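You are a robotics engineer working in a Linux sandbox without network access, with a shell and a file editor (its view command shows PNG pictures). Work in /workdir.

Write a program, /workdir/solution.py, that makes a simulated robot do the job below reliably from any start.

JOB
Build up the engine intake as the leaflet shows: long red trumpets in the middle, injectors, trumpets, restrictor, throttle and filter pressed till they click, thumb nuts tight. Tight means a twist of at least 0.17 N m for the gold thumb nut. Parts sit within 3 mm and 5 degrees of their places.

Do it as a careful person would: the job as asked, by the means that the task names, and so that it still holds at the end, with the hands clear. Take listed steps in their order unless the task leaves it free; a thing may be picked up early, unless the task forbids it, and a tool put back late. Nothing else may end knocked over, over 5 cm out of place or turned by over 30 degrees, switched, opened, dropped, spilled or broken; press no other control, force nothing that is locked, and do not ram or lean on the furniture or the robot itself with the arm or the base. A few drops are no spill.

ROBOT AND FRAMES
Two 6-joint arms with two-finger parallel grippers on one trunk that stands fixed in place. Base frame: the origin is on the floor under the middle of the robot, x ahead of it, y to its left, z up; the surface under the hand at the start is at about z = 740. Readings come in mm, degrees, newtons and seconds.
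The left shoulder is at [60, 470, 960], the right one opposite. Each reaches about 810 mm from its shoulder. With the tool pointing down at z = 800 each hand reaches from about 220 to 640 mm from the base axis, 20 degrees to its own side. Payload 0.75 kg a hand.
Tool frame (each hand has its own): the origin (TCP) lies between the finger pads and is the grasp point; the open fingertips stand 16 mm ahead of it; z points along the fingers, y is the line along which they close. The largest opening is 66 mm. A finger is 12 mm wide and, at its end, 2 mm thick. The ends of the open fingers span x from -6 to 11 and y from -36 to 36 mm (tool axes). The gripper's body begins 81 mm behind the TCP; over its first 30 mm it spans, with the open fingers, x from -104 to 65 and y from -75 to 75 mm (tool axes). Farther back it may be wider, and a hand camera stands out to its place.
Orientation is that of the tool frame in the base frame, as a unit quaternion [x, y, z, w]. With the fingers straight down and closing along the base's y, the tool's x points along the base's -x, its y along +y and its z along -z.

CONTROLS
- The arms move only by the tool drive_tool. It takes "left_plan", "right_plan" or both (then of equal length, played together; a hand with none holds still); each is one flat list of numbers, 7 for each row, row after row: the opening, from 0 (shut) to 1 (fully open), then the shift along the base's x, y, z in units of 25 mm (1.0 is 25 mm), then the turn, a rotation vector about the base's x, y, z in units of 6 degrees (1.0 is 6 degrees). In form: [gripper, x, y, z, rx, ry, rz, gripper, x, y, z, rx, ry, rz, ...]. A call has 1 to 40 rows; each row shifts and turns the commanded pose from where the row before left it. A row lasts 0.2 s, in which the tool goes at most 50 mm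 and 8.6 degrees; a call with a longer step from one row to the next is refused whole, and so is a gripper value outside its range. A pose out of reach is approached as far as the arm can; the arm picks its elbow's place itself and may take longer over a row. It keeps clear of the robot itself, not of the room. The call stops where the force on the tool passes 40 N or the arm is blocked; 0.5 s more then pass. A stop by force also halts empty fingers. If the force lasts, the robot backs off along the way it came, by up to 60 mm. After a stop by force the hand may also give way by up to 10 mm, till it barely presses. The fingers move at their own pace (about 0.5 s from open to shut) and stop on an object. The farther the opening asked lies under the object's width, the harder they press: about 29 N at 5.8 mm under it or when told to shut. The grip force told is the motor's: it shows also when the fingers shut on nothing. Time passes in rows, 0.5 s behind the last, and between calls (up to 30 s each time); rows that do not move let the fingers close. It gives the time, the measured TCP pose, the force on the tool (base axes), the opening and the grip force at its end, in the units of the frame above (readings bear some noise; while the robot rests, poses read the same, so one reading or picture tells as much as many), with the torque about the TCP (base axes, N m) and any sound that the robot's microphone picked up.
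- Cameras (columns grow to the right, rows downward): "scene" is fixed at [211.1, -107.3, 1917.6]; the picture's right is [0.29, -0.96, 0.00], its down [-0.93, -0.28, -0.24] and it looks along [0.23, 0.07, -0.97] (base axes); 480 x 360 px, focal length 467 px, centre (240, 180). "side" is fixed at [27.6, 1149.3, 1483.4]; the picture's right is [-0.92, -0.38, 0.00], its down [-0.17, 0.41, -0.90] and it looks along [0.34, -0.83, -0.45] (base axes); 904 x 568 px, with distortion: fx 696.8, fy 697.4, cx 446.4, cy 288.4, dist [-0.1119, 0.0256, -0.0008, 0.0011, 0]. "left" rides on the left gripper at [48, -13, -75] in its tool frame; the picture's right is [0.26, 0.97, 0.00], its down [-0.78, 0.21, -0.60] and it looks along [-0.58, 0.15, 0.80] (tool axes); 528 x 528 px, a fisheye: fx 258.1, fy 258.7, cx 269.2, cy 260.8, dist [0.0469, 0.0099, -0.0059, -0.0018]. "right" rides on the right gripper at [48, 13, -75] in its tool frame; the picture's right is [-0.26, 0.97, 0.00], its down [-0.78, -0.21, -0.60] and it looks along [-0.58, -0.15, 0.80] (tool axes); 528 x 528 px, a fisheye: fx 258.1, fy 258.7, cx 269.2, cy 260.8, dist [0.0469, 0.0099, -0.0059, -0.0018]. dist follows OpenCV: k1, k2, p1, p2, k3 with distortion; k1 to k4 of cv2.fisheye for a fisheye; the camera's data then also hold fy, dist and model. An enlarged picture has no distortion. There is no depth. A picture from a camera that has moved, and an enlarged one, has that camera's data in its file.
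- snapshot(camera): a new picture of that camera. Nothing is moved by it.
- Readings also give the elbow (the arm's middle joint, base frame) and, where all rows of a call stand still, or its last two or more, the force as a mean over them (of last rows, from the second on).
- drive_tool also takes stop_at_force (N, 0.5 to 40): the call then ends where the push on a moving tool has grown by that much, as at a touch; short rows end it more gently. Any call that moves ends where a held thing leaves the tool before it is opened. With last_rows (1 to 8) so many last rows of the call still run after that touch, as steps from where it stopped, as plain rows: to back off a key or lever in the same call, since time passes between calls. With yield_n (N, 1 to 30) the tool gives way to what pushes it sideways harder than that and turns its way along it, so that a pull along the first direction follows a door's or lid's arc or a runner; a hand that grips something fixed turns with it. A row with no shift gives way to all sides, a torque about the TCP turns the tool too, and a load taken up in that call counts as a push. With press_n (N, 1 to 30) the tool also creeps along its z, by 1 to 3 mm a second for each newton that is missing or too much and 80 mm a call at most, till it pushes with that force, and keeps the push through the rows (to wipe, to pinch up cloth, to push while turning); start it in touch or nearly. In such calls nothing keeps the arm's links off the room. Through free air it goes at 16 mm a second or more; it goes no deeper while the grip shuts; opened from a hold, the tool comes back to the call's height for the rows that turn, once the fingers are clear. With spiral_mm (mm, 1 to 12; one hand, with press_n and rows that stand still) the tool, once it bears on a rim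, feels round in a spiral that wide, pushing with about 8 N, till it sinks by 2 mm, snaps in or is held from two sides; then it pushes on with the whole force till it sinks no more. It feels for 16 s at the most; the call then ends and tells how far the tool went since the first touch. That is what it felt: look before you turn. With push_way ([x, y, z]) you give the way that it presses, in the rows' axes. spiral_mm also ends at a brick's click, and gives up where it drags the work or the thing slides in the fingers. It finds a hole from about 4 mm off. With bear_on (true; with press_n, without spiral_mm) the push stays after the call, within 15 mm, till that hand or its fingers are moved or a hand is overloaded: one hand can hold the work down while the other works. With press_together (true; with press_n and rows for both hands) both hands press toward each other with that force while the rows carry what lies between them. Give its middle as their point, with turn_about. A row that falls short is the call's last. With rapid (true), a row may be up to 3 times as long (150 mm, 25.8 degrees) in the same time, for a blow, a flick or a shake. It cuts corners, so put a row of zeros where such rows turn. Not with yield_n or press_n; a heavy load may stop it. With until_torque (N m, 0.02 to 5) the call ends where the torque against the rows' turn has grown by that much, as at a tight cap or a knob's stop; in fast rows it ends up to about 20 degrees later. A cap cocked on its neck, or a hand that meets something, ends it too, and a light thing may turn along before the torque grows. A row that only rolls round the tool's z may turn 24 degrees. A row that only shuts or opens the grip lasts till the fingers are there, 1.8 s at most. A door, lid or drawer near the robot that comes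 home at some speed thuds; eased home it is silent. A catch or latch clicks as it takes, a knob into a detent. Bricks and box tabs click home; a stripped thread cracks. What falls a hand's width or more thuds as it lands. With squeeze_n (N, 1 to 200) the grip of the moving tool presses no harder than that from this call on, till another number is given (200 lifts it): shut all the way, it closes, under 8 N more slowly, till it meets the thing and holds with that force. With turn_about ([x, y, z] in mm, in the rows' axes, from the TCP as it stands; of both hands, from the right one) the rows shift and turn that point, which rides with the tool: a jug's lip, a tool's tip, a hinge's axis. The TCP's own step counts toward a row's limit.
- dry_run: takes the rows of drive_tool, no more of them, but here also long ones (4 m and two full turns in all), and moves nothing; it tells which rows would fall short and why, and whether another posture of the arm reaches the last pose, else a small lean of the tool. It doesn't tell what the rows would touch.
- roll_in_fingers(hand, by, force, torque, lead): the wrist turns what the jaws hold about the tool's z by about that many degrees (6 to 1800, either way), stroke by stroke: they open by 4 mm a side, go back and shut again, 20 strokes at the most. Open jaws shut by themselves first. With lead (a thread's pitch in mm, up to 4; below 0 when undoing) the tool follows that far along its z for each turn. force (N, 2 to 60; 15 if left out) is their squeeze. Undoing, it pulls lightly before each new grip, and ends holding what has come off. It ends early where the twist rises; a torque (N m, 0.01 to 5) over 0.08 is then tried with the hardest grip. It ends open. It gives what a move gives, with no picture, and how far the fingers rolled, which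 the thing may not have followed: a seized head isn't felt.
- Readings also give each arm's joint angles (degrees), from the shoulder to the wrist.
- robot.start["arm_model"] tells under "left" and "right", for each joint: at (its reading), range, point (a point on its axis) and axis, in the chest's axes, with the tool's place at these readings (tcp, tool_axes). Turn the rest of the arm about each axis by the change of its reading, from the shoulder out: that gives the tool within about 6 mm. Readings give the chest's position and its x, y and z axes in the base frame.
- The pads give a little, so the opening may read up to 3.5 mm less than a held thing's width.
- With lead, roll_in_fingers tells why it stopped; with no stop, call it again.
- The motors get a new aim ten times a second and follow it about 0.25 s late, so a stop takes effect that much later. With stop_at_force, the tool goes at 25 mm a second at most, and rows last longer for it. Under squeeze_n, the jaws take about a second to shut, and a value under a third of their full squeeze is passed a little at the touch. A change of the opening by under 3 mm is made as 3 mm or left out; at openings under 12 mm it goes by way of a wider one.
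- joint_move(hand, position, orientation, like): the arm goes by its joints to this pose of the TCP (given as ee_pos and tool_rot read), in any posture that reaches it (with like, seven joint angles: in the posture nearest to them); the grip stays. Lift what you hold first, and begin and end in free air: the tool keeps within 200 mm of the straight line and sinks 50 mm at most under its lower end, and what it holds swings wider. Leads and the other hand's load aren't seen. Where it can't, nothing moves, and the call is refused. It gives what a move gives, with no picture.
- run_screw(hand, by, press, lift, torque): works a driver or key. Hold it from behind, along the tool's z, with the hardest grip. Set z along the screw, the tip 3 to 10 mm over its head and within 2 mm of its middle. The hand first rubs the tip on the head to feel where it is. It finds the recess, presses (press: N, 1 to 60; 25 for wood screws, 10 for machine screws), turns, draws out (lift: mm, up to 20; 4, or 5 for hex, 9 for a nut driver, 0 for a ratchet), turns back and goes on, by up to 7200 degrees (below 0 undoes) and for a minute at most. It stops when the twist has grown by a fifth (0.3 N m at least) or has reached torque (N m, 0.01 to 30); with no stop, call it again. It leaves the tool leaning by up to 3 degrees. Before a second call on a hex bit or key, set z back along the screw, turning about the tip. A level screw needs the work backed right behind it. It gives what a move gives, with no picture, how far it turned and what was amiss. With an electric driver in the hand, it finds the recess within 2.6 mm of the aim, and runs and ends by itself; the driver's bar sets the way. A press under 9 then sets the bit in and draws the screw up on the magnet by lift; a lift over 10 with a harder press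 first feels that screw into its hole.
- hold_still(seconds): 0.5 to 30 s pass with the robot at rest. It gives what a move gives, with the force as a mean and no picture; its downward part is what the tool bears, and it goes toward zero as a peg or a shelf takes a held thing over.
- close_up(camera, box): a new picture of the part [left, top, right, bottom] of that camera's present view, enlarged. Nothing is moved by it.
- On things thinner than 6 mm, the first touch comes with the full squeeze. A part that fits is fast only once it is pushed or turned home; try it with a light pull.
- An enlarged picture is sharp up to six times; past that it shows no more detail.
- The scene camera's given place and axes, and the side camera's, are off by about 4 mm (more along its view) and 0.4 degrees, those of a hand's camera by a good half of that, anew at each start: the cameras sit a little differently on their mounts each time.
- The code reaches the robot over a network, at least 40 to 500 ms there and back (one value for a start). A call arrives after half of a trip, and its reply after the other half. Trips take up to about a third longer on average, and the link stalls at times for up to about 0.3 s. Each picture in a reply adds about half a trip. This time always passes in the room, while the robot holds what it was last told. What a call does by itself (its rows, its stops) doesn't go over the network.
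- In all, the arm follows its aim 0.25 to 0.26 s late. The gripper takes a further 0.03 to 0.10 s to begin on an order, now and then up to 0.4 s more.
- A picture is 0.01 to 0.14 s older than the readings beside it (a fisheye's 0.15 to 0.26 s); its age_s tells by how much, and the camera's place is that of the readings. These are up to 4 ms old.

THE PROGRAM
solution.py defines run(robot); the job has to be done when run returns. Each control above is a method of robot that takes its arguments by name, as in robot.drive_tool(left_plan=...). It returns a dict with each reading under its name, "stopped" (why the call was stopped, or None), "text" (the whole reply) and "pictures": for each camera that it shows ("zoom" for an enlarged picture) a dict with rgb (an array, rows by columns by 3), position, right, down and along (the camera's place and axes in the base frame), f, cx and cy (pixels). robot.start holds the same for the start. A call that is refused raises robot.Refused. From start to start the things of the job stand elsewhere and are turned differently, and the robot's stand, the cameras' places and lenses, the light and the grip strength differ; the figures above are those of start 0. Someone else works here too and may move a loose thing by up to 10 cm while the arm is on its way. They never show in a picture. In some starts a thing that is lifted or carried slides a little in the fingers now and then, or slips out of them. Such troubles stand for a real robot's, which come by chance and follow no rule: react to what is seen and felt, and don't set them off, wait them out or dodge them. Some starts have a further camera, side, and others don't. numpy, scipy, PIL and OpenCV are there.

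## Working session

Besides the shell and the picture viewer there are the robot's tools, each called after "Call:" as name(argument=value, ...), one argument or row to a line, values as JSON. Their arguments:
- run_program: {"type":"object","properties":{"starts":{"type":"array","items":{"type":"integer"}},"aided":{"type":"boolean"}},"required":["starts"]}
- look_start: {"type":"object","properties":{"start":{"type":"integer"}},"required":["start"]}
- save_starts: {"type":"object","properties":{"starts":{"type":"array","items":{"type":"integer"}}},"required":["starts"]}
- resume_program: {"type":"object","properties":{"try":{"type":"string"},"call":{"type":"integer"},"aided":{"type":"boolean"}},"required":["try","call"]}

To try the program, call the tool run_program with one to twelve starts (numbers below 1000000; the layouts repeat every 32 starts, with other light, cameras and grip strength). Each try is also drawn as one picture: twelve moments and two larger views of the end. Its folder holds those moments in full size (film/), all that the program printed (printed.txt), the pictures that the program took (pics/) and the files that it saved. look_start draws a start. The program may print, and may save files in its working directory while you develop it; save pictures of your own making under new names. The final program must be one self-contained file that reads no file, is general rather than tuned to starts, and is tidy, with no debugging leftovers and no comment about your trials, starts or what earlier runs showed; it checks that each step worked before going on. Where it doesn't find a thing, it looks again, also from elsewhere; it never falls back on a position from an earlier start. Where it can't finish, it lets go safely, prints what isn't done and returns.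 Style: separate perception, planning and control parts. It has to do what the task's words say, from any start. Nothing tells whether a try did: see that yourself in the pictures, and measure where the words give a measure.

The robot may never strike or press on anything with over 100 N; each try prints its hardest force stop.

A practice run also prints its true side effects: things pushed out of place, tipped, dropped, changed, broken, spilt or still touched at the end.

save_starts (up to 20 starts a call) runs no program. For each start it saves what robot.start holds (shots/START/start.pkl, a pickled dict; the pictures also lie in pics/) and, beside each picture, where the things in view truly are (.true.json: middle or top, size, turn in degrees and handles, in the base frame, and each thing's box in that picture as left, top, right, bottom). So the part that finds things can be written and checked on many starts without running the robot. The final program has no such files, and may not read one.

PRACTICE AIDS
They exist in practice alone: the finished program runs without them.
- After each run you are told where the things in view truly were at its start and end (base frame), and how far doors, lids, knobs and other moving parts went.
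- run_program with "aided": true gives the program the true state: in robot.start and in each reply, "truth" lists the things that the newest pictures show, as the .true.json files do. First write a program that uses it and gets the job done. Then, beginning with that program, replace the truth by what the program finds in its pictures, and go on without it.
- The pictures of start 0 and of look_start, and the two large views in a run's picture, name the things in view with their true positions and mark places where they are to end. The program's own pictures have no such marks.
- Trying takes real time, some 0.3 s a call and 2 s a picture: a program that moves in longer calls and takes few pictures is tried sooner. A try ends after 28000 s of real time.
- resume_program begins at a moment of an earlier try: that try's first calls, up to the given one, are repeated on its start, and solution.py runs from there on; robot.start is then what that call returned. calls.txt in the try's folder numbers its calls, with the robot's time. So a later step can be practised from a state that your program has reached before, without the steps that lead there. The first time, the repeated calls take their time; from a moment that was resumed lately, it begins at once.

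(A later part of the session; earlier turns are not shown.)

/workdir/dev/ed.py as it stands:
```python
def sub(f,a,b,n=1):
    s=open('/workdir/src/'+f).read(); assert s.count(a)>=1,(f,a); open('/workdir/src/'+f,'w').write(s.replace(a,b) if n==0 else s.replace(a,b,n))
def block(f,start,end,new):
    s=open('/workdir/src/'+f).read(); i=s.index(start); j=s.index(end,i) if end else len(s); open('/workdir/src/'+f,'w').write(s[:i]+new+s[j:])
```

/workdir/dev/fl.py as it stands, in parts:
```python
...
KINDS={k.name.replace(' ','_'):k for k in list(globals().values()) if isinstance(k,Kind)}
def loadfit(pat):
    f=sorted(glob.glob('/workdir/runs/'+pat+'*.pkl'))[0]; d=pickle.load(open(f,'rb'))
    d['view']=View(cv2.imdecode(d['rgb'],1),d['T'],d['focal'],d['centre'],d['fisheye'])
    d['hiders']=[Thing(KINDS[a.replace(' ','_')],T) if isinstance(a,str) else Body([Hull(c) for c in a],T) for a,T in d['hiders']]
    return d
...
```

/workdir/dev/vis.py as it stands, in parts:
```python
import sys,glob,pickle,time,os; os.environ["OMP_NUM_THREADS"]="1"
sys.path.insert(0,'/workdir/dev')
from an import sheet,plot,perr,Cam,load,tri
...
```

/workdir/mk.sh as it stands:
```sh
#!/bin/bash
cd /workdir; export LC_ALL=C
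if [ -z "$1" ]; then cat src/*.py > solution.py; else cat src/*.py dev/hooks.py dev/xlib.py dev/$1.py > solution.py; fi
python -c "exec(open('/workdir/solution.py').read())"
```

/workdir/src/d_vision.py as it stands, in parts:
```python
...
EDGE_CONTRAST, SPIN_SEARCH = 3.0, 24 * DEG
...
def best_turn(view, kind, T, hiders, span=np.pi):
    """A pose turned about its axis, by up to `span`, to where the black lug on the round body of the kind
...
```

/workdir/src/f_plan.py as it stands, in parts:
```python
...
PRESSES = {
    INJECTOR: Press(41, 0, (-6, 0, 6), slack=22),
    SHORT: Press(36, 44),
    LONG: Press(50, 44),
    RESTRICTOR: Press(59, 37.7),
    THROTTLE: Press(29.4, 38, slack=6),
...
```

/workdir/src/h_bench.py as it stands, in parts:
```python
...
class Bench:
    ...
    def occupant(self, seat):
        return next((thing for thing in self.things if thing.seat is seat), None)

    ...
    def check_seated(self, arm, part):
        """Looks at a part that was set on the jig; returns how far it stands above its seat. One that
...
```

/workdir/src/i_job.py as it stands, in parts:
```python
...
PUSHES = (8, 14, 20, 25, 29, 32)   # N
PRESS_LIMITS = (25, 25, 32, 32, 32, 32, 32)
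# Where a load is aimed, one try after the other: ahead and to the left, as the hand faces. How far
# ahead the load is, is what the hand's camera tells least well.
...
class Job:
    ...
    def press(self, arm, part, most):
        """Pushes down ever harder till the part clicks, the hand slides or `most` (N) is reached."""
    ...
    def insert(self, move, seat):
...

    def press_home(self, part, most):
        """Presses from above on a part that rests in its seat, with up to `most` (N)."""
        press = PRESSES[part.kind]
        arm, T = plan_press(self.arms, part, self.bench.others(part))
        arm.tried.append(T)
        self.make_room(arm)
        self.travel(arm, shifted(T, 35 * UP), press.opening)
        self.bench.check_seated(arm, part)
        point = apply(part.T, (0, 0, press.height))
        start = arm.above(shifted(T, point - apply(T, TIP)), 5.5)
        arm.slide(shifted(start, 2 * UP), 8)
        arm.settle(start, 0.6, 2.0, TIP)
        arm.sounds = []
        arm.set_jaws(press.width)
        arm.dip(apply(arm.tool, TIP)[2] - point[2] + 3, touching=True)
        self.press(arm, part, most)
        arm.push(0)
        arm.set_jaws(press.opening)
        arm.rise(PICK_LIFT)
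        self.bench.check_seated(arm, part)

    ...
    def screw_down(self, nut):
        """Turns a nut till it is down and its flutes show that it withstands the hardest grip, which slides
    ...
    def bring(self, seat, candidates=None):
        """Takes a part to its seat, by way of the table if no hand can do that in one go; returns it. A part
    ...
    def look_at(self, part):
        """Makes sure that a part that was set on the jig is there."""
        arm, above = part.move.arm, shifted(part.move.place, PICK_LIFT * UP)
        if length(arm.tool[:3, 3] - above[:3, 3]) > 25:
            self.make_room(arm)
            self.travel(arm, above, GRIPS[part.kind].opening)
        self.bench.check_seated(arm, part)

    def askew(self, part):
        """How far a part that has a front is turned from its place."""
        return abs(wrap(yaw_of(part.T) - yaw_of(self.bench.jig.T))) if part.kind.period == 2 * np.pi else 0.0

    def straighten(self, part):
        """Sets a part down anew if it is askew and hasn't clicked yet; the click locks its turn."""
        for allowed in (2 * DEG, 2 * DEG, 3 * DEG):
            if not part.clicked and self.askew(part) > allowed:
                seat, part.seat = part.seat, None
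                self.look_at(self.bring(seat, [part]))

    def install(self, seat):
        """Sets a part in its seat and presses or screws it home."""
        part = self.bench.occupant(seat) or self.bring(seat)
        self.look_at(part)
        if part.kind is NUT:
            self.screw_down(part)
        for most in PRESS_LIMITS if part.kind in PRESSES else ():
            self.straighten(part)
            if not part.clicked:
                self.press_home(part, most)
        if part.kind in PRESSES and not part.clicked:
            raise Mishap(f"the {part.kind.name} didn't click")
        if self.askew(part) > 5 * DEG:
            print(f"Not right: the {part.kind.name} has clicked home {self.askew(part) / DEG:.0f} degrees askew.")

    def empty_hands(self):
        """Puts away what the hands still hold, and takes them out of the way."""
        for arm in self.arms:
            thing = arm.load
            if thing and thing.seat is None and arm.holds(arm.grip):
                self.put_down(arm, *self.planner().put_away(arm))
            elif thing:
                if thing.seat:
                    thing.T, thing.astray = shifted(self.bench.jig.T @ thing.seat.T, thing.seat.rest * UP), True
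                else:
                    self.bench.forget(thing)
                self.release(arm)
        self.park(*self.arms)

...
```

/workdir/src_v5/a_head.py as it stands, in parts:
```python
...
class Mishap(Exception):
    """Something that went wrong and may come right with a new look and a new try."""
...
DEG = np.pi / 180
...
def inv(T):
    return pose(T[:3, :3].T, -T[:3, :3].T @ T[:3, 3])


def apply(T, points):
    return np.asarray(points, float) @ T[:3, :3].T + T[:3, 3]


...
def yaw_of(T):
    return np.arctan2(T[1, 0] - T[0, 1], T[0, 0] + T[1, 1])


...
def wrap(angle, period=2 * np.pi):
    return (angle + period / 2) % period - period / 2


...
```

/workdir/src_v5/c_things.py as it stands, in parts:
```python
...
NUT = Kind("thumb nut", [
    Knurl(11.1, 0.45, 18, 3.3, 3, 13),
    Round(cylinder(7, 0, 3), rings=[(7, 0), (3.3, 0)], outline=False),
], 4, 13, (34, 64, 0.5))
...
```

```bash
cd /workdir && cat src/g_arm.py src/h_bench.py
```

```text
# ======================================================================================
# Control: one arm
# ======================================================================================
ROW_SHIFT, ROW_TURN = 42.0, 7.5 * DEG
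FAST_TURN = 1.5 * DEG   # a joint that ends a move with a longer row may coast on
PIXELS_PER_MM = 4.5
DITHER = np.array([0, 0, 0, 0, 0, 1.5]) * DEG
STIFFNESS = np.array([68, 265, 240, 58, 100, 18]) * 1000.0   # N mm per radian


class Calibration:
    """Where an arm's tool and camera truly are at a reading. The numbers are the offsets of the six
    joints, the shift of the shoulder and the twist of the camera on its mount."""

    SIGMA = np.r_[np.full(6, 2.5 * DEG), 8.0, 8.0, 3.0, spread(2.5, 0.3)]
    NOISE = spread(0.35, 0.1)

    def __init__(self, shoulder, mount):
        self.shoulder, self.mount = shoulder, mount
        self.numbers, self.sightings = np.zeros(15), []

    def tool(self, q, numbers=None):
        numbers = self.numbers if numbers is None else numbers
        return shifted(tool_pose(q + numbers[:6]), self.shoulder + numbers[6:9])

    def camera(self, q, numbers=None):
        numbers = self.numbers if numbers is None else numbers
        return self.tool(q, numbers) @ self.mount @ nudge(numbers[9:])

    def joints(self, T):
        return joint_angles(shifted(T, -self.shoulder - self.numbers[6:9])) - self.numbers[:6]

    def learn(self, q, fit, true_pose):
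        """Takes in a fit, made about the tool at the reading q, of a thing whose pose is known."""
        pivot = self.tool(q)
        covariance = np.linalg.inv(fit.info + np.diag(spread(30, 15) ** -2)) + np.diag(self.NOISE ** 2)
        seen = inv(self.camera(q)) @ fit.T @ inv(true_pose) @ pivot
        self.sightings = self.sightings[-39:] + [(q, inv(pivot), seen, np.linalg.inv(np.linalg.cholesky(covariance)))]
        misses = lambda n: np.array([w @ twist_of(back @ self.camera(at, n) @ T) for at, back, T, w in self.sightings])
        for _ in range(2):
            now = misses(self.numbers)
            trust = (1 + (now ** 2).mean(1, keepdims=True) / 6) ** -0.5
            J = np.array([((misses(self.numbers + 1e-3 * s) - now) * trust).ravel() * 1e3 for s in np.diag(self.SIGMA)]).T
            self.numbers = self.numbers - self.SIGMA * np.linalg.solve(
                J.T @ J + np.eye(15), J.T @ (now * trust).ravel() + self.numbers / self.SIGMA)


def jacobian(q, spot=PINCH):
    """How a spot of the tool moves and the tool turns with each joint."""
    T = tool_pose(q)
    moved = [tool_pose(q + 1e-6 * e) for e in np.eye(6)]
    turn = lambda D: np.array([D[2, 1], D[0, 2], D[1, 0]])
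    return np.array([np.r_[apply(M, spot) - apply(T, spot), turn(M[:3, :3] @ T[:3, :3].T)] for M in moved]).T * 1e6


def give(q, down):
    """How far the joints give under a force (N) that presses the pinch down."""
    return -down * jacobian(q)[2] / STIFFNESS


def friction(q, weight):
    """How far the command must lie from the joint angles q for them to stay there with a weight (N) in
    the hand: the middle and the half width of the band in which friction holds them."""
    load, sag = 6.3 * np.sin(q[1] + ELBOW_OFFSET) + 2.4 * np.sin(q[1] + q[2]) + 1.4, give(q, weight)
    middle = -np.array([0, 0.155 * load, 0.37, 0, 0, 0]) * DEG - sag
    return middle, np.array([0.17, 0.1 * load, 0.35, 0.03, 0.03, 0.03]) * DEG + 0.55 * np.abs(sag)


class Arm:
    """Moves one arm along true poses, making up for its offsets and for the friction and the give of
    its joints. `sense` tells for each joint where in its band of friction it is (-1 to 1). In free air
    the command follows from that and from where the arm has got to; while the hand touches something
    it is kept in `command`."""

    def __init__(self, robot, name):
        self.robot, self.name = robot, name
        self.take(robot.start)
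        self.shoulder = np.add(robot.start["chest position"], robot.start["arm_model"][name]["point"][1]).round()
        self.mount = inv(self.read_pose) @ View.of(robot.start["pictures"][name]).T
        self.calibration = Calibration(self.shoulder, self.mount)
        self.sense, self.borne, self.command = np.zeros(6), 0.0, None
        self.aim_opening = FULL_OPENING
        self.load, self.grip, self.in_tool = None, None, None
        self.sounds, self.tried = [], []

    def take(self, reply):
        read = lambda key: np.array(reply[f"{self.name}_{key}"], float)
        self.read_pose = pose(Rotation.from_quat(read("tool_rot")).as_matrix(), read("ee_pos"))
        self.force, self.moment, self.opening = read("force"), read("moment"), float(read("opening"))
        self.reply, self.stopped = reply, reply.get("stopped") or ""

    @property
    def q(self):
        return joint_angles(shifted(self.read_pose, -self.shoulder))

    @property
    def tool(self):
        return self.calibration.tool(self.q)

    def holds(self, grip):
        return abs(self.opening - grip.width + 1) < 0.22 * grip.width + 1

    def play(self, rows, **options):
        """Drives the rows; tells whether they all ran."""
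        for first in range(0, len(rows), 40):
            plan = [float(number) for row in rows[first:first + 40] for number in row]
            self.take(self.robot.drive_tool(**{f"{self.name}_plan": plan}, **options))
            self.sounds.append(str(self.reply.get("heard")))
            if self.stopped:
                self.command = self.q if "now the measured one" in self.stopped else None
                break
        if self.load and not self.holds(self.grip):
            raise Mishap(f"the {self.load.kind.name} has left the fingers")
        return not self.stopped

    def still(self, count=1):
        return [[self.aim_opening / FULL_OPENING, 0, 0, 0, 0, 0, 0]] * count

    def holding_command(self, q):
        middle, band = friction(q, self.borne)
        return q + middle + band * self.sense

    def present_command(self):
        return self.holding_command(self.q) if self.command is None else self.command

    def send(self, start, commands, touching=False, rest=0, **options):
        """Takes the command through these joint angles, one to a row. The wrist follows small turns only
        along with larger ones, so the hand rolls a little to and fro in rows that hardly turn it."""
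        path, rows = [start], []
        for k, q in enumerate(commands):
            turning = np.abs(q - path[-1]).max() > 3 * DEG
            path.append(q if turning else q + DITHER / 2 * (-1) ** (len(commands) - k))
        poses = [tool_pose(q) for q in [*path, commands[-1] + DITHER, commands[-1]]]
        for A, B in zip(poses, poses[1:]):
            shift, turn = B[:3, 3] - A[:3, 3], rotvec(B[:3, :3] @ A[:3, :3].T)
            parts = int(max(length(shift) / 49.5, length(turn) / (8.5 * DEG))) + 1
            rows += [[self.aim_opening / FULL_OPENING, *shift / (25 * parts), *turn / (6 * DEG * parts)]] * parts
        self.command = commands[-1] if touching else None
        return self.play(rows + self.still(rest), **options)

    def go(self, joints, down=0.0, **options):
        """Takes the arm through these joint angles, bearing down with a force (N) on what it touches."""
        start, commands, way = self.present_command(), [], [self.q, *joints]
        self.borne = self.grip.weight if self.load else 0.0
        for last, q in zip(way, joints):
            self.sense = np.clip(self.sense + (q - last) / (0.03 * DEG), -1, 1)
            commands.append(self.holding_command(q) + give(q, down))
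        ran = self.send(start, commands, **options)
        if self.command is None:
            band = friction(self.q, self.borne)[1]
            slid = (np.ptp(way, axis=0) > 1.5 * band) & (np.abs(way[-1] - way[-2]) < FAST_TURN)
            self.sense = np.where(slid, self.sense, np.clip(self.sense + (way[-1] - self.q) / band, -1, 1))
        return ran

    def follow(self, poses, opening=None, **options):
        """Goes through poses, one to a row."""
        self.aim_opening = self.aim_opening if opening is None else opening
        return self.go([self.calibration.joints(T) for T in poses], **options)

    def slide(self, goal, step=ROW_SHIFT, **options):
        """Goes straight to a pose."""
        return self.follow(between(self.tool, goal, step), **options)

    def rise(self, height):
        return self.slide(shifted(self.tool, height * UP), 12)

    def swing(self, point, lean, heading, **options):
        """Turns the tool about the upright through a point that it pinches."""
        start = heading + wrap(heading_of(self.tool) - heading)
        headings = np.linspace(start, heading, int(abs(heading - start) / (8 * DEG)) + 2)[1:]
        return self.follow([hand_pose(point, h, lean) for h in headings], **options)

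    def offset(self, goal):
        """Where the foot of the load is, seen from its goal."""
        return (self.tool @ self.in_tool)[:3, 3] - goal[:3, 3]

    def push(self, force, touch=None, rows=3):
        """Bears down with a force (N) on what the hand touches, or met at the joint angles `touch`; with no
        force, the arm relaxes."""
        q, start = self.q if touch is None else touch, self.present_command()
        self.sense, self.borne = np.clip(give(q, force) / (0.5 * DEG), -1, 1), 0.0
        goal = self.holding_command(q) + give(q, force)
        return self.send(start, [start + (goal - start) * k / rows for k in range(1, rows + 1)], touching=True, rest=1)

    def shoulder_turn(self, q, drop):
        """The turn of the shoulder alone that lowers the pinch by `drop`."""
        return np.eye(6)[1] * -drop / jacobian(q + self.calibration.numbers[:6])[2, 1]

    def above(self, T, height):
        """The pose from which a dip by `height` leads to T."""
        q = self.calibration.joints(T)
        return self.calibration.tool(q - self.shoulder_turn(q, height))

    def dip(self, drop, **options):
        """Lowers the hand by the shoulder alone, which keeps the friction of the other joints out of its way."""
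        turn, rows = self.shoulder_turn(self.q, drop), int(abs(drop) / 3) + 1
        return self.go([self.q + turn * k / rows for k in range(1, rows + 1)], **options)

    def gap_to(self, goal, across, along, spot, turn):
        """The gap between the tool and a goal, and how the joints close it. Its units are `along` for a spot of
        the tool on the way of a dip, `across` beside that way, and `turn` for the tool's turn."""
        J, tool = jacobian(self.q + self.calibration.numbers[:6], spot), self.tool
        scale = np.diag(1 / np.r_[across, across, along, np.full(3, turn)])
        scale[:2, 2] = -J[:2, 1] / J[2, 1] / across
        return scale @ J, scale @ np.r_[apply(goal, spot) - apply(tool, spot), rotvec(goal[:3, :3] @ tool[:3, :3].T)]

    def settle(self, goal, across, along, spot=PINCH, turn=1.3 * DEG, tries=7):
        """Corrects the pose till the gap to a goal is within its units; a small gap is partly chance."""
        for _ in range(tries):
            J, gap = self.gap_to(goal, across, along, spot, turn)
            size = max(length(gap[:2]), abs(gap[2]), length(gap[3:]) / 1.5)
            if size < 1:
                return True
            self.go([self.q + self.correction(J, gap) * np.interp(size, (1, 4), (0.7, 1))])
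        return False

    def creep(self, goal, spot):
        """Goes slowly to a pose close by, in touch with something."""
        step = self.correction(*self.gap_to(goal, 0.6, 1.0, spot, 1.5 * DEG))
        rows = int(length(goal[:3, 3] - self.tool[:3, 3]) / 3) + 1
        return self.go([self.q + step * k / rows for k in range(1, rows + 1)], touching=True)

    def correction(self, J, gap):
        """The cheapest change of the joints that closes a gap. Each of the big joints brings in an error when it
        moves, above all when it turns back, so it is left alone if its part matters little."""
        options = []
        for big in itertools.product((0, 1), repeat=3):
            free = np.r_[big, 1, 1, 1]
            step = np.linalg.solve((J * free).T @ (J * free) + np.eye(6) / (6 * DEG) ** 2, (J * free).T @ gap)
            errors = free * np.array([0.04, 0.06, 0.06, 0, 0, 0]) * DEG * np.where(step * self.sense < 0, 2, 1)
            options.append((((J @ step - gap) ** 2).sum() + ((J * errors) ** 2).sum(), step))
        return min(options, key=lambda option: option[0])[1]

    def set_jaws(self, opening, squeeze=200):
        self.aim_opening = opening
        self.play(self.still(), squeeze_n=squeeze)

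    def heard(self, sound):
        return any(sound in heard for heard in self.sounds)

    def look(self, around=None, radius=np.inf):
        """A picture from the hand, enlarged to a ball about a point if that is small, and the reading it belongs to."""
        whole = View.of(self.robot.start["pictures"][self.name])
        whole.T = self.calibration.camera(self.q)
        distance = 1.0 if around is None else length(around - whole.T[:3, 3])
        half = max(whole.focal[0] * radius / distance, 44)
        if half > 170:
            view = View.of(self.robot.snapshot(camera=self.name)["pictures"][self.name])
        else:
            middle = np.clip(whole.project(around), half, whole.size - half)
            box = [float(v) for v in np.r_[middle - half, middle + half]]
            view = View.of(self.robot.close_up(camera=self.name, box=box)["pictures"]["zoom"])
            view = view.shrunk(min(1.0, PIXELS_PER_MM * distance / view.focal[0]))
        q = joint_angles(shifted(view.T @ inv(self.mount), -self.shoulder))
        view.T = self.calibration.camera(q)
        return view, q


# ======================================================================================
# Perception: what is where
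# ======================================================================================
LOOSE_KINDS = (RAIL, RACK, COVER, INJECTOR, SHORT, LONG, RESTRICTOR, NUT, FILTER, THROTTLE, PILLAR)
SEEN, SURE = 0.36, 0.5   # the support of a fit that counts, and of one that needs no second look


def squashed(kind, across, share):
    """The solids of a kind, narrowed in one direction to a share of their width."""
    return [Laid(solid, pose(np.eye(3) - max(1 - share, 0) * np.outer(across, across))) for solid in kind.solids]


def best_fit(fit_near, guess):
    """Fits a thing near a guess; where that is poor, also near the outcome of a wider search."""
    fit = fit_near(guess, 1)
    return fit if fit.support > SURE else best([fit, fit_near(fit_near(guess, 3).T, 1)])


class Bench:
    """What is known of the things on the table, and the looks that keep it up to date."""

    def __init__(self, robot):
        self.robot = robot
        self.things, self.jig, self.table = [], None, None

    def others(self, *left_out):
        return [thing for thing in self.things if thing not in left_out]

    def loose(self, kind):
        return [thing for thing in self.things if thing.kind is kind and thing.seat is None]

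    def occupant(self, seat):
        return next((thing for thing in self.things if thing.seat is seat), None)

    def scene_view(self):
        whole = View.of(self.robot.start["pictures"]["scene"])
        tile = whole.size / 3 + 2
        area = whole.project(np.array([(x, y, TABLE_Z) for x in np.arange(220, 800, 20) for y in np.arange(-540, 541, 20)], float))
        tiles = []
        for corner in itertools.product(*[np.linspace(0, size - side, 3) for size, side in zip(whole.size, tile)]):
            if ((area > corner) & (area < corner + tile)).all(1).any():
                box = [float(v) for v in (*corner, *(corner + tile))]
                tiles.append(View.of(self.robot.close_up(camera="scene", box=box)["pictures"]["zoom"]))
        return plan_view(tiles)

    def missing(self, kind):
        return kind.count - sum(thing.kind is kind for thing in self.things)

    def forget(self, thing):
        self.things = self.others(thing)

    def survey(self):
        """Brings what is known up to date by the scene camera. The arms have to be out of the way."""
        survey = Survey(self.scene_view())
        self.things = [thing for thing in self.things
                       if thing.kind not in LOOSE_KINDS or thing.seat or survey.shows(thing, self.others(thing))]
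        self.add_missing(survey)

    def survey_from(self, arm):
        """Looks for what is missing with a hand's camera."""
        camera = arm.calibration.camera(arm.q)
        self.add_missing(Survey(plan_view([arm.look(apply(camera, (0, 0, 100)), 64)[0]])))

    def add_missing(self, survey):
        astray = self.jig is not None
        if self.jig is None:
            self.jig = next(iter(survey.find(JIG, [], 1)), None)
            if self.jig is None:
                return
            self.table = survey.table_top()
            self.things = [self.jig, survey.find_leaflet(self.jig), Thing(STAND, upright(0, 0, TABLE_Z))]
        for kind in LOOSE_KINDS:
            if self.missing(kind):
                self.things += survey.find(kind, self.things, self.missing(kind), astray)

    def sight_jig(self, arm, shift, turn_deg):
        """Learns from a look at the jig where the hand truly is."""
        view, q = arm.look()
        tool = arm.calibration.tool(q)
        hiders = [fingers(tool, arm.opening)] + self.others(self.jig)
        fit = EdgeFitter(view, JIG.solids, self.jig.T, spread(shift, turn_deg), pivot=tool, hiders=hiders, step=2.0).run(5)
        if fit.support > SEEN:
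            arm.calibration.learn(q, fit, self.jig.T)

    def look_at(self, arm, thing, margin, around=None):
        """A picture of a thing that the hand is above, or of a spot on it, and the bodies that may hide it."""
        kind = thing.kind
        view, q = arm.look(thing.middle, length(kind.high - kind.low) / 2 + margin) if around is None else arm.look(around, margin)
        return view, [fingers(arm.calibration.tool(q), arm.opening)] + self.others(thing)

    def inspect(self, arm, thing, shift, tilt_deg, around=None):
        """Fits a thing that the hand is above."""
        view, hiders = self.look_at(arm, thing, 2.5 * shift if around is None else 45, around)
        fit = fit_resting(view, thing.kind, thing.T, (shift, shift, 2), tilt_deg, hiders)
        if thing.kind is THROTTLE and fit.support < SURE:
            return best([fit, fit_any_spin(view, thing.kind, fit.T, (shift, shift, 2), tilt_deg, hiders)])
        return fit

    def check_loose(self, arm, thing):
        """Looks where a thing is that the hand is about to take and, if it is astray, which end is which."""
        kind = thing.kind
        if thing.astray and kind.lying is not None:
            view, hiders = self.look_at(arm, thing, 12)
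            guesses = [thing.T] if kind is PILLAR or kind is INJECTOR and standing(thing.T) else [thing.T, thing.T @ kind.flipped]
            fit = best(fit_any_spin(view, kind, T, (4, 4, 2), 1, hiders) for T in guesses)
        else:
            fit = self.inspect(arm, thing, 4, 0.3)
        if fit.support < SEEN:
            self.forget(thing)
            raise Mishap(f"the {kind.name} is not where it was")
        thing.T, thing.astray = fit.T, False

    def find_load(self, arm):
        """Looks how the load lies in the fingers; tells whether it shows there."""
        kind = arm.load.kind

        def fit_near(guess, doubt):
            view, q = arm.look(apply(arm.tool @ guess, kind.middle), length(kind.high - kind.low) / 2 + 6 * doubt)
            tool = arm.calibration.tool(q)
            solids = squashed(kind, guess[1, :3], (arm.opening + 0.8) / arm.grip.width) if kind.soft else kind.solids
            hiders = [fingers(tool, arm.opening)] + self.others(arm.load)
            fit = EdgeFitter(view, solids, tool @ guess, spread((2, 1, 2), (1.5, 3, spin_doubt(kind))) * doubt,
                             pivot=tool @ pose(rot_y(np.arctan2(guess[0, 2], guess[2, 2])), PINCH), hiders=hiders).run()
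            return Fit(inv(tool) @ best_turn(view, kind, fit.T, hiders, SPIN_SEARCH), fit.support)

        fit = best_fit(fit_near, arm.in_tool)
        if fit.support > SEEN:
            arm.in_tool, arm.load.T = fit.T, arm.tool @ fit.T
        return fit.support > SEEN

    def check_load(self, arm):
        if not self.find_load(arm):
            raise Mishap(f"the {arm.load.kind.name} doesn't show in the fingers")

    def find_seat(self, arm, seat):
        """Where a seat is, after a look at the part that takes it."""
        goal = self.jig.T @ seat.T
        for host in (thing for thing in self.things if thing.kind is seat.host):
            mouth = (0, 0, host.kind.height)
            fit = self.inspect(arm, host, 1.5, 0.3, apply(host.T, mouth))
            if fit.support > SEEN:
                goal = shifted(goal, apply(fit.T, mouth) - apply(self.jig.T @ host.seat.T, mouth))
        return goal

    def check_seated(self, arm, part):
        """Looks at a part that was set on the jig; returns how far it stands above its seat. One that
        fails this twice running counts as loose again."""
        goal = self.jig.T @ part.seat.T
        for doubt in (1, 2):
            fit = self.inspect(arm, part, 1.2 * doubt, 0.6 * doubt)
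            off = inv(goal) @ fit.T
            if fit.support > SEEN and length(off[:2, 3]) < 3.5 and off[2, 3] < part.seat.rest + 3.5 and tilt_of(off) < 4 * DEG:
                part.T, part.astray = upright(*fit.T[:3, 3], yaw_of(fit.T)), False
                return off[2, 3]
        if part.astray and not part.clicked:
            part.seat = None
        part.astray = True
        raise Mishap(f"the {part.kind.name} isn't in its place")
```

```bash
cd /workdir && cat dev/ed.py && cat dev/hooks.py && cat dev/xlib.py && cat dev/x8.py && cat dev/s6.py
```

```text
def sub(f,a,b,n=1):
    s=open('/workdir/src/'+f).read(); assert s.count(a)>=1,(f,a); open('/workdir/src/'+f,'w').write(s.replace(a,b) if n==0 else s.replace(a,b,n))
def block(f,start,end,new):
    s=open('/workdir/src/'+f).read(); i=s.index(start); j=s.index(end,i) if end else len(s); open('/workdir/src/'+f,'w').write(s[:i]+new+s[j:])

# ---------------- development hooks (never part of the final program)
import pickle, time, os, sys, traceback
np.set_printoptions(precision=2, suppress=True, linewidth=200)
class Spy:
    def __init__(s, robot, first=0):
        s._r=robot; s.start=robot.start; s.Refused=robot.Refused; s.n=first; s.clock=0; s.log=[]; s.out=open('log.txt','w'); s.fits=0; s.t0=time.time()
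    def __getattr__(s, name):
        f=getattr(s._r,name)
        def call(**kw):
            s.n+=1
            r=f(**kw); s.clock=r.get('clock',s.clock)
            s.log.append((s.n,name,kw,{k:v for k,v in r.items() if k!='pictures'}))
            extra=[l.replace('tool went since the first touch','went') for l in r['text'].split('\n') if not l.startswith(('left','right','clock','chest','stopped','stops so'))] if name not in('snapshot','close_up') else []
            if r.get('stopped') or extra: say('  !',name if name!='drive_tool' else '',{k:v for k,v in kw.items() if 'plan' not in k and k!='push_way'},(r.get('stopped') or '').replace('the commanded pose is now the measured one','CMD=MEAS').replace('it sank and bears again, or is held from two sides','SANK').replace('stopped in ',''),extra)
            return r
        return call
SPY=None
def say(*a):
    print('%4d %6.1f'%(SPY.n,SPY.clock),*a,file=SPY.out,flush=True)
def picture(view,fitter=None,fit=None,s=1):
    im=cv2.resize(view.rgb,None,fx=s,fy=s,interpolation=cv2.INTER_CUBIC)
    if fitter is not None and len(getattr(fitter,'points',()))>0:
        uv,n,_=fitter.image(fit.twist); gap,st=fitter.offsets(uv,n,0.8)
        for p,g,w in zip(uv,gap,st):
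            cv2.circle(im,tuple(np.round(((p+0.5)*s-0.5)*16).astype(int)),12,(0,255,0) if abs(g)<0.8 and w>0.4 else (255,0,255),-1,cv2.LINE_AA,4)
    return im
_run=EdgeFitter.run
def _spy_run(self,*a,**k):
    t=time.time(); f=_run(self,*a,**k)
    if self.view.T[2,3]<1500:
        name=next((k.name for k in ALL_KINDS if k.solids is self.solids or k.solids[0] is getattr(self.solids[0],'solid',self.solids[0])),'mix').replace(' ','_')
        SPY.fits+=1; os.makedirs('fits',exist_ok=True); tag='fits/%04d_%03d_%s'%(SPY.n,SPY.fits,name)
        cv2.imwrite(tag+'.jpg',picture(self.view,self,f)[...,::-1])
        dump_fit(tag,self,f,name)
        say('  fit',name,'sup %.2f n %d'%(f.support,f.count),f.twist/spread(1,1),'%.1fs'%(time.time()-t))
    return f
def dump_fit(tag,F,f,name):
    v=F.view
    pickle.dump(dict(rgb=cv2.imencode('.png',v.rgb)[1],T=v.T,focal=v.focal,centre=v.centre,fisheye=v.fisheye,name=name,guess=F.guess,sigma=F.sigma,pivot=F.pivot,fit=f.T,step=F.step,
        hiders=[(h.kind.name,h.T) if hasattr(h,'kind') else ([s.corners for s in h.solids if hasattr(s,'corners')],h.T) for h in F.hiders]),open(tag+'.pkl','wb'))
EdgeFitter.run=_spy_run
ALL_KINDS=[v for v in list(globals().values()) if isinstance(v,Kind)]
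def plain(o):
    if isinstance(o,Kind): return ('KIND',o.name)
    return None
class _P(pickle.Pickler):
    def persistent_id(s,o):
        if isinstance(o,Kind): return 'K:'+o.name
        if isinstance(o,Spy): return 'robot'
        if isinstance(o,type) and globals().get(o.__name__) is o and o.__module__==Kind.__module__: return 'C:'+o.__name__
        for k in ALL_KINDS:
            if o is k.solids: return 'S:'+k.name
class _U(pickle.Unpickler):
    def persistent_load(s,p):
        if p=='robot': return SPY
        if p[0]=='C': return globals()[p[2:]]
        k=next(k for k in ALL_KINDS if k.name==p[2:]); return k if p[0]=='K' else k.solids
def checkpoint(job,name):
    SPY.hold_still(seconds=0.5)
    _P(open('cp_%s.pkl'%name,'wb')).dump((SPY.n,job,FIRST)); say('CHECKPOINT',name)
def restore(path):
    global FIRST
    n,job,FIRST=_U(open(path,'rb')).load(); SPY.n=n; r=SPY.start; SPY.start=FIRST
    for a in job.arms: a.take(r)
    return job
def run(robot):
    global SPY,FIRST
    SPY=Spy(robot); FIRST=robot.start
    try: main(SPY)
    except Exception: say(traceback.format_exc()); print(traceback.format_exc()[-900:])
    finally: pickle.dump(SPY.log,open('calls.pkl','wb')); print('real %.0fs'%(time.time()-SPY.t0))
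def keep(view,name):
    os.makedirs('keep',exist_ok=True); cv2.imwrite('keep/%04d_%s.png'%(SPY.n,name),view.rgb[...,::-1])
    pickle.dump((view.T,view.focal,view.centre,view.fisheye),open('keep/%04d_%s.pkl'%(SPY.n,name),'wb'))
def side_zoom(X,half,name):
    p=SPY.start['pictures'].get('side')
    if p is None: return
    v=View.of(p); P=apply(inv(v.T),X); x=P[:2]/P[2]; r2=x@x; uv=x*(1+p['dist'][0]*r2+p['dist'][1]*r2*r2)*v.focal+v.centre; h=half*v.focal[0]/P[2]
    keep(View.of(SPY.close_up(camera='side',box=[float(a) for a in (uv[0]-h,uv[1]-h*.63,uv[0]+h,uv[1]+h*.63)])['pictures']['zoom']),name)
JOB=None; SEAT=None
def state(arm,tag=''):
    T=arm.tool; say(tag,arm.name[0],'pinch',apply(inv(JOB.bench.jig.T),apply(T,PINCH)).round(1),'h %.0f l %.0f'%(heading_of(T)/DEG,lean_of(T)/DEG),'F',arm.force.round(),'Mz',arm.moment[2],'open',arm.opening)
def rel(T,seat):
    D=inv(JOB.bench.jig.T@seat.T)@T; return np.r_[D[:3,3],D[0,2]/DEG,D[1,2]/DEG,wrap(yaw_of(D),seat.kind.period or 7)/DEG*bool(seat.kind.period)].round(1)
def where(arm,seat,tag):
    say(tag,'off',rel(arm.tool@arm.in_tool,seat),'F',arm.force.round(),'open',arm.opening)
def truth(name,near=None):
    r=SPY.log[-1][3].get('truth')
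    if r is None: return ''
    r=r['things'] if isinstance(r,dict) else r
    L=[t for t in r if name in t['name']]
    if near is not None and L: L=[min(L,key=lambda t:length(np.array(t['centre'])-near))]
    return ['T %s z%s yaw %s tilt %s'%(t['centre'][:2],t.get('foot_top_z'),t.get('yaw'),t.get('tilt')) for t in L]
TRUE_NAME={'fuel rail':'fuel rail','thumb nut':'nut','short trumpet':'short','long trumpet':'long','plenum cover':'cover','air filter':'filter'}
def true_of(thing,T=None): return truth(TRUE_NAME.get(thing.kind.name,thing.kind.name),apply(thing.T if T is None else T,(0,0,thing.kind.height/2)))
def after(cls,name,hook,before=None):
    f=getattr(cls,name)
    def g(s,*a,**k):
        if before: before(s,*a,**k)
        r=f(s,*a,**k)
        if hook: hook(r,s,*a,**k)
        return r
    setattr(cls,name,g)
def _seat(s,seat):
    global SEAT,JOB
    SEAT=seat; JOB=s; say('=====',seat.kind.name,seat.T[:3,3])
def _mis(self,*a):
    Exception.__init__(self,*a); say('MISHAP',*a); print(SPY.n,'MISHAP',*a)
Mishap.__init__=_mis
after(Job,'install',None,_seat)
after(Planner,'next_move',lambda m,s,*a: say('PLAN','%.1f'%m.cost,*((m.arm.name,'lean %.0f pick %.0f place %.0f l%.0f r%.0f h%.0f %s'%(lean_of(m.pick)/DEG,heading_of(m.pick)/DEG,heading_of(m.place)/DEG,lean_of(m.place)/DEG,roll_of(m.pick)/DEG,m.grip.height,'final' if m.final else 'relay'),m.thing.T[:2,3].round(),m.goal[:3,3].round()) if m.arm else ())))
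after(Job,'hover',lambda g,s,m,seat:(say('goal',rel(g,seat)) if seat.host else 0))
after(Arm,'dip',None,lambda arm,*a,**k: where(arm,SEAT,'hover') if arm.load and arm.load.seat else state(arm,'hover'))
after(Job,'aim',lambda r,s,arm,*a: where(arm,SEAT,'AIM %s'%r) if arm.load.seat else say('AIM',r))
after(Arm,'settle',lambda r,arm,*a,**k: None if r else say('UNSETTLED',(arm.q/DEG).round()))
after(Job,'stroke',lambda r,s,*a: (say('stroke',r,' '.join(SEG)),SEG.clear()))
SEG=[]
after(Job,'lower',lambda r,s,arm,goal,*a:where(arm,SEAT,'low %s'%r) if arm.load.seat else say('down',arm.offset(goal).round(1)))
after(Arm,'push',lambda r,arm,force,*a,**k: (where(arm,SEAT,'push %d'%force) if arm.load else state(arm,'PUSH %d'%force)) if force else None)
after(Bench,'find_load',lambda r,s,arm,*a:say('load',twist_of(inv(pose(p=PINCH))@arm.in_tool@pose(p=(0,0,arm.grip.height)))[:3].round(1),'tilt %.1f'%(tilt_of(arm.load.T)/DEG),'open',arm.opening,*true_of(arm.load)))
after(Bench,'inspect',lambda f,s,arm,thing,*a: say('SEEN',thing.kind.name,'%.2f'%f.support,rel(f.T,thing.seat),'y%.1f'%(yaw_of(f.T)/DEG),*true_of(thing,f.T)) if thing.seat else None)
after(Bench,'add_missing',lambda r,s,v: say('SURVEY',{k.name[:5]:len(s.loose(k)) for k in LOOSE_KINDS},[(t.kind.name,t.middle.round(),t.T[:3,2]) for t in s.things if t.astray]))
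after(Arm,'swing',lambda r,arm,point,*a,**k: SEG.append('[%.2f %.1f z%.1f o%.1f%s]'%(arm.moment[2],length((apply(arm.tool,PINCH)-point)[:2]),apply(arm.tool,PINCH)[2]-point[2],arm.opening,'' if r else ' STOP')) if k else None)
_ps=plan_strokes
def plan_strokes(*a):
    r=_ps(*a); say('STROKES',r[0].name,np.array(r[1:])/DEG); return r
def steps(job,first=0,last=10):
    global JOB
    JOB=job
    try:
        for name,seats in LEAFLET_STEPS[first:last]:
            job.do_step(name,seats); checkpoint(job,name.replace(' ','_'))
    except Trouble as t: say('TROUBLE',t); print('TROUBLE',t)
    job.empty_hands(); print('done',len(job.done),'clock',SPY.clock)
_pp=plan_press
def plan_press(*a):
    r=_pp(*a); say('PRESSPLAN',r[0].name,round(heading_of(r[1])/DEG),round(lean_of(r[1])/DEG)); return r
def main(robot):
    job=Job(robot); job.prepare(); checkpoint(job,'cal'); steps(job)
from fl import *
for r in sys.argv[1:]:
    v=loadkeep(r+'/keep/*plan'); S=Survey(v); b=Bench(None); t0=time.time()
    b.jig=S.find(JIG,[],1)[0]; b.things=[b.jig,S.find_leaflet(b.jig)]
    b.add_missing(S); print(r,'%.0fs'%(time.time()-t0),[k.name for k in LOOSE_KINDS if b.missing(k)], [t.kind.name for t in b.things[2:] if not S.shows(t,b.others(t))])
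    im=v.rgb.copy()
    for t in b.things[2:]:
        F=EdgeFitter(v,t.solids,t.T,np.ones(6),step=1.5); F.sample(np.zeros(6)); draw(v,F,Fit(t.T),im,1)
        cv2.putText(im,t.kind.name[:3]+(' U' if standing(t.T) else ' F' if t.T[2,2]<-.7 else ' L'),tuple(v.project(t.middle).astype(int)+(10,-25)),0,.55,(255,255,0),1,cv2.LINE_AA)
        if abs(t.T[2,2])<.7: cv2.arrowedLine(im,tuple(v.project(t.T[:3,3]).astype(int)),tuple(v.project(apply(t.T,(0,0,t.kind.height))).astype(int)),(0,255,255),1)
    cv2.imwrite('../tmp/%s.png'%r,im[200:760,330:1430,::-1])
```

```bash
cd /workdir && cat > tmp/e.py <<'EOF'
import sys; sys.path.insert(0,'/workdir/dev')
from ed import *
f='i_job.py'
sub(f,"PRESS_LIMITS = (25, 25, 32, 32, 32, 32, 32)\n","""# The hardest press on a part (N) and how far it may be askew for it (degrees), one try after the other.
PRESS_TRIES = ((25, 2), (25, 2), (25, 2.5), (32, 2.5), (32, 3), (32, 3), (32, 3.5), (32, 4), (32, 4.5), (32, 5))
""")
sub(f,'''    def press_home(self, part, most):
        """Presses from above on a part that rests in its seat, with up to `most` (N)."""''','''    def press_home(self, part, most, allowed):
        """Presses from above on a part that rests in its seat, with up to `most` (N), unless it is seen to be
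        more askew than allowed."""''')
sub(f,'''        self.bench.check_seated(arm, part)
        point = apply(part.T, (0, 0, press.height))''','''        self.bench.check_seated(arm, part)
        if self.askew(part) > allowed:
            return
        point = apply(part.T, (0, 0, press.height))''')
block(f,"    def askew(self, part):","    def empty_hands(self):",'''    def askew(self, part):
        """By how many degrees a part that has a front is turned from its place."""
        return abs(wrap(yaw_of(part.T) - yaw_of(self.bench.jig.T))) / DEG if part.kind.period == 2 * np.pi else 0.0

    def click_home(self, part, seat):
        """Presses a part till it clicks. The click locks its turn, so one that is askew is first set down anew."""
        for most, allowed in PRESS_TRIES:
            if not part.clicked and self.askew(part) > allowed:
                part.seat = None
                self.look_at(self.bring(seat, [part]))
            elif not part.clicked:
                self.press_home(part, most, allowed)
        if not part.clicked:
            raise Mishap(f"the {part.kind.name} didn't click")
        if self.askew(part) > 5:
            print(f"Not right: the {part.kind.name} has clicked home {self.askew(part):.0f} degrees askew.")

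    def install(self, seat):
        """Sets a part in its seat and presses or screws it home."""
        part = self.bench.occupant(seat) or self.bring(seat)
        self.look_at(part)
        if part.kind is NUT:
            self.screw_down(part)
        elif part.kind in PRESSES:
            self.click_home(part, seat)

''')
EOF
python tmp/e.py && ./mk.sh x8 && echo built; cat dev/fl.py; cat dev/y2.py; ls runs | tail -30; ls runs/033_start73/fits | grep -i thrott | grep pkl
```

```text
built
from vis import *
KINDS={k.name.replace(' ','_'):k for k in list(globals().values()) if isinstance(k,Kind)}
def loadfit(pat):
    f=sorted(glob.glob('/workdir/runs/'+pat+'*.pkl'))[0]; d=pickle.load(open(f,'rb'))
    d['view']=View(cv2.imdecode(d['rgb'],1),d['T'],d['focal'],d['centre'],d['fisheye'])
    d['hiders']=[Thing(KINDS[a.replace(' ','_')],T) if isinstance(a,str) else Body([Hull(c) for c in a],T) for a,T in d['hiders']]
    return d
def loadkeep(pat):
    f=sorted(glob.glob('/workdir/runs/'+pat+'*.pkl'))[0]; T,fo,c,fi=pickle.load(open(f,'rb'))
    return View(cv2.imread(f[:-4]+'.png')[...,::-1].copy(),T,fo,c,fi)
def profile(v,T,z0,z1,R,s=8,solids=None,gamma=0.7):
    e=apply(inv(T),v.T[:3,3]); d=np.array([-e[0],-e[1],0]); d/=length(d); u=np.array([d[1],-d[0],0])
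    U,V=np.meshgrid(np.arange(-R*s,R*s+1)/s,np.arange(z1*s,z0*s-1,-1)/s)
    uv=v.project(apply(T,U[...,None]*u+V[...,None]*UP)).astype(np.float32)
    im=cv2.remap(v.rgb,uv,None,cv2.INTER_CUBIC); im=(255*(im/255.)**gamma).astype(np.uint8); g=im.copy()
    for r in range(-R//5*5+5,R+1,5): cv2.line(g,((r+R)*s,0),((r+R)*s,2000),(255,255,255)); cv2.putText(im,str(r),((r+R)*s-8,12),0,.4,(255,255,0)) if r%10==0 else 0
    for z in range(z0//5*5+5,z1,5): cv2.line(g,(0,(z1-z)*s),(2000,(z1-z)*s),(255,255,255)); cv2.putText(im,str(z),(0,(z1-z)*s),0,.4,(255,255,0)) if z%10==0 else 0
    im=cv2.addWeighted(im,.75,g,.25,0)
    if solids:
        F=EdgeFitter(v,solids,T,np.ones(6),step=0.7)
        if F.sample(np.zeros(6)):
            P=F.points; t=-(e@d)/((P-e)@d); Q=e+(P-e)*t[:,None]
            for a,b in zip(Q@u,Q[:,2]): cv2.circle(im,(int((a+R)*s*16),int((z1-b)*s*16)),10,(255,0,255),-1,cv2.LINE_AA,4)
    return im
from fl import *
import sys
def scan(view,kind,T,hiders,turns):
    body,*details=kind.solids; S=[]
    grey=view.rgb.max(2).astype(float)
    centre=(details[0].low+details[0].high)/2
    for turn in turns:
        F=EdgeFitter(view,details,spun(T,turn),np.zeros(6),hiders=[Body([body],T),*hiders],step=1.0)
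        if F.sample(np.zeros(6)):
            uv,n,_=F.image(np.zeros(6)); u,v=np.round(uv).astype(int).T
            E=(view.field(1.5)[v,u]@(n[:,0]-1j*n[:,1])**2).real/np.sqrt(len(uv))
            P=F.points[details[0].distance(F.points)<0.1]
            if len(P)<5: S.append((E,np.nan)); continue
            u,v=np.clip(np.round(view.project(apply(F.guess,0.75*P+0.25*centre))).astype(int),0,view.size-1).T
            S.append((E,grey[v,u].mean()))
        else: S.append((0,np.nan))
    return np.array(S).T
if __name__=='__main__':
  turns=np.arange(-24,24.1,1.5)*DEG
  for run in sys.argv[2:]:
    for d0 in sorted(glob.glob('/workdir/runs/%s'%run)):
        out=[]
        for f in sorted(glob.glob(d0+'/fits/*%s.pkl'%sys.argv[1])):
            d=loadfit(f[len('/workdir/runs/'):-4]); E,D=scan(d['view'],KINDS[d['name']],d['fit'],d['hiders'],turns)
            s=np.nan_to_num(E/D); k=s.argmax()
            out.append('.' if k==16 else '%s:%.1f(%.2f D%.0f>%.0f)'%(f.split('/')[-1][:4],turns[k]/DEG,s[k]/(s[16]+1e-9),D[16],D[k]))
        print(d0.split('/')[-1],' '.join(out),flush=True)
027_start7
027_start8
027_start9
028_start0
029_start12
029_start13
029_start14
029_start15
030_start32
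030_start35
030_start38
030_start41
031_start33
031_start36
031_start39
031_start43
031_start44
031_start45
031_start46
031_start47
032_start43
033_start64
033_start66
033_start67
033_start69
033_start70
033_start72
033_start73
033_start74
034_start66
1558_233_throttle.pkl
1569_234_throttle.pkl
1570_235_throttle.pkl
1571_236_throttle.pkl
1573_237_throttle.pkl
1584_240_throttle.pkl
1595_243_throttle.pkl
1607_246_throttle.pkl
1618_249_throttle.pkl
1622_250_throttle.pkl
1624_251_throttle.pkl
1634_252_throttle.pkl
1648_257_throttle.pkl
```

```bash
cd /workdir/dev && cat vis.py | head -30; cat > y3.py <<'EOF'
from fl import *
import sys
for run in sys.argv[2:]:
    for d0 in sorted(glob.glob('/workdir/runs/%s'%run)):
        out=[]
        for f in sorted(glob.glob(d0+'/fits/*%s.pkl'%sys.argv[1])):
            d=loadfit(f[len('/workdir/runs/'):-4]); t=time.time(); T=best_turn(d['view'],KINDS[d['name']],d['fit'],d['hiders'],SPIN_SEARCH); t=time.time()-t
            a=yaw_of(inv(d['fit'])@T)/DEG
            out.append('.' if abs(a)<.1 else ' %s:%.0f '%(f.split('/')[-1][:4],a))
        print(d0.split('/')[-1],''.join(out),'%.2fs'%t,flush=True)
EOF
(python y3.py throttle '033_*' '031_*' > ../tmp/y3a.txt 2>&1 &) ; python y3.py injector '033_*' '031_*' ; sleep 5; cat ../tmp/y3a.txt
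```

```text
import sys,glob,pickle,time,os; os.environ["OMP_NUM_THREADS"]="1"
sys.path.insert(0,'/workdir/dev')
from an import sheet,plot,perr,Cam,load,tri
import kin
for f in sorted(glob.glob('/workdir/src/*.py')): exec(compile(open(f).read(),f,'exec'))
np.set_printoptions(precision=2,suppress=True,linewidth=200)
def draw(view,fitter,fit,im=None,s=2,col=(255,0,255)):
    if im is None: im=cv2.resize(view.rgb,None,fx=s,fy=s,interpolation=cv2.INTER_CUBIC)
    if not hasattr(fitter,'points') or len(fitter.points)<1: return im
    uv,n,_=fitter.image(fit.twist); gap,st=fitter.offsets(uv,n,0.8)
    for p,g,w in zip(uv,gap,st):
        cv2.circle(im,tuple(np.round(((p+0.5)*s-0.5)*16).astype(int)),14,(0,255,0) if abs(g)<0.8 and w>0.4 else col,-1,cv2.LINE_AA,4)
    return im
033_start64 .................... 0.18s
033_start66 .................... 0.18s
033_start67 ..................... 0.18s
033_start69 ..................... 0.18s
033_start70 .................... 0.18s
033_start72 .................... 0.18s
033_start73 .................... 0.17s
033_start74 .................... 0.18s
031_start33 .................... 0.17s
031_start36 ..................... 0.18s
031_start39 .................... 0.17s
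031_start43 .................... 0.17s
031_start44 ....................... 0.17s
031_start45 ..................... 0.17s
031_start46 .................... 0.16s
031_start47 .................... 0.16s
033_start64 ........ 0.37s
033_start66 ........ 0.33s
033_start67 .............. 0.35s
033_start69 ........ 0.35s
033_start70 ......... 0.34s
033_start72 ........ 0.36s
033_start73 .. 1570:15  1571:12  1573:15  1584:9  1595:9  1607:9  1618:9 .... 0.35s
033_start74 ........ 0.34s
031_start33 ........ 0.35s
031_start36 ........ 0.34s
031_start39 ............. 0.25s
031_start43  0.25s
031_start44 ............. 0.22s
031_start45 ........ 0.25s
031_start46 ........... 0.25s
031_start47 ........ 0.34s
```

```bash
cd /workdir && cp -r src src_v6 && ./mk.sh x8 && echo ok
```

```text
ok
```

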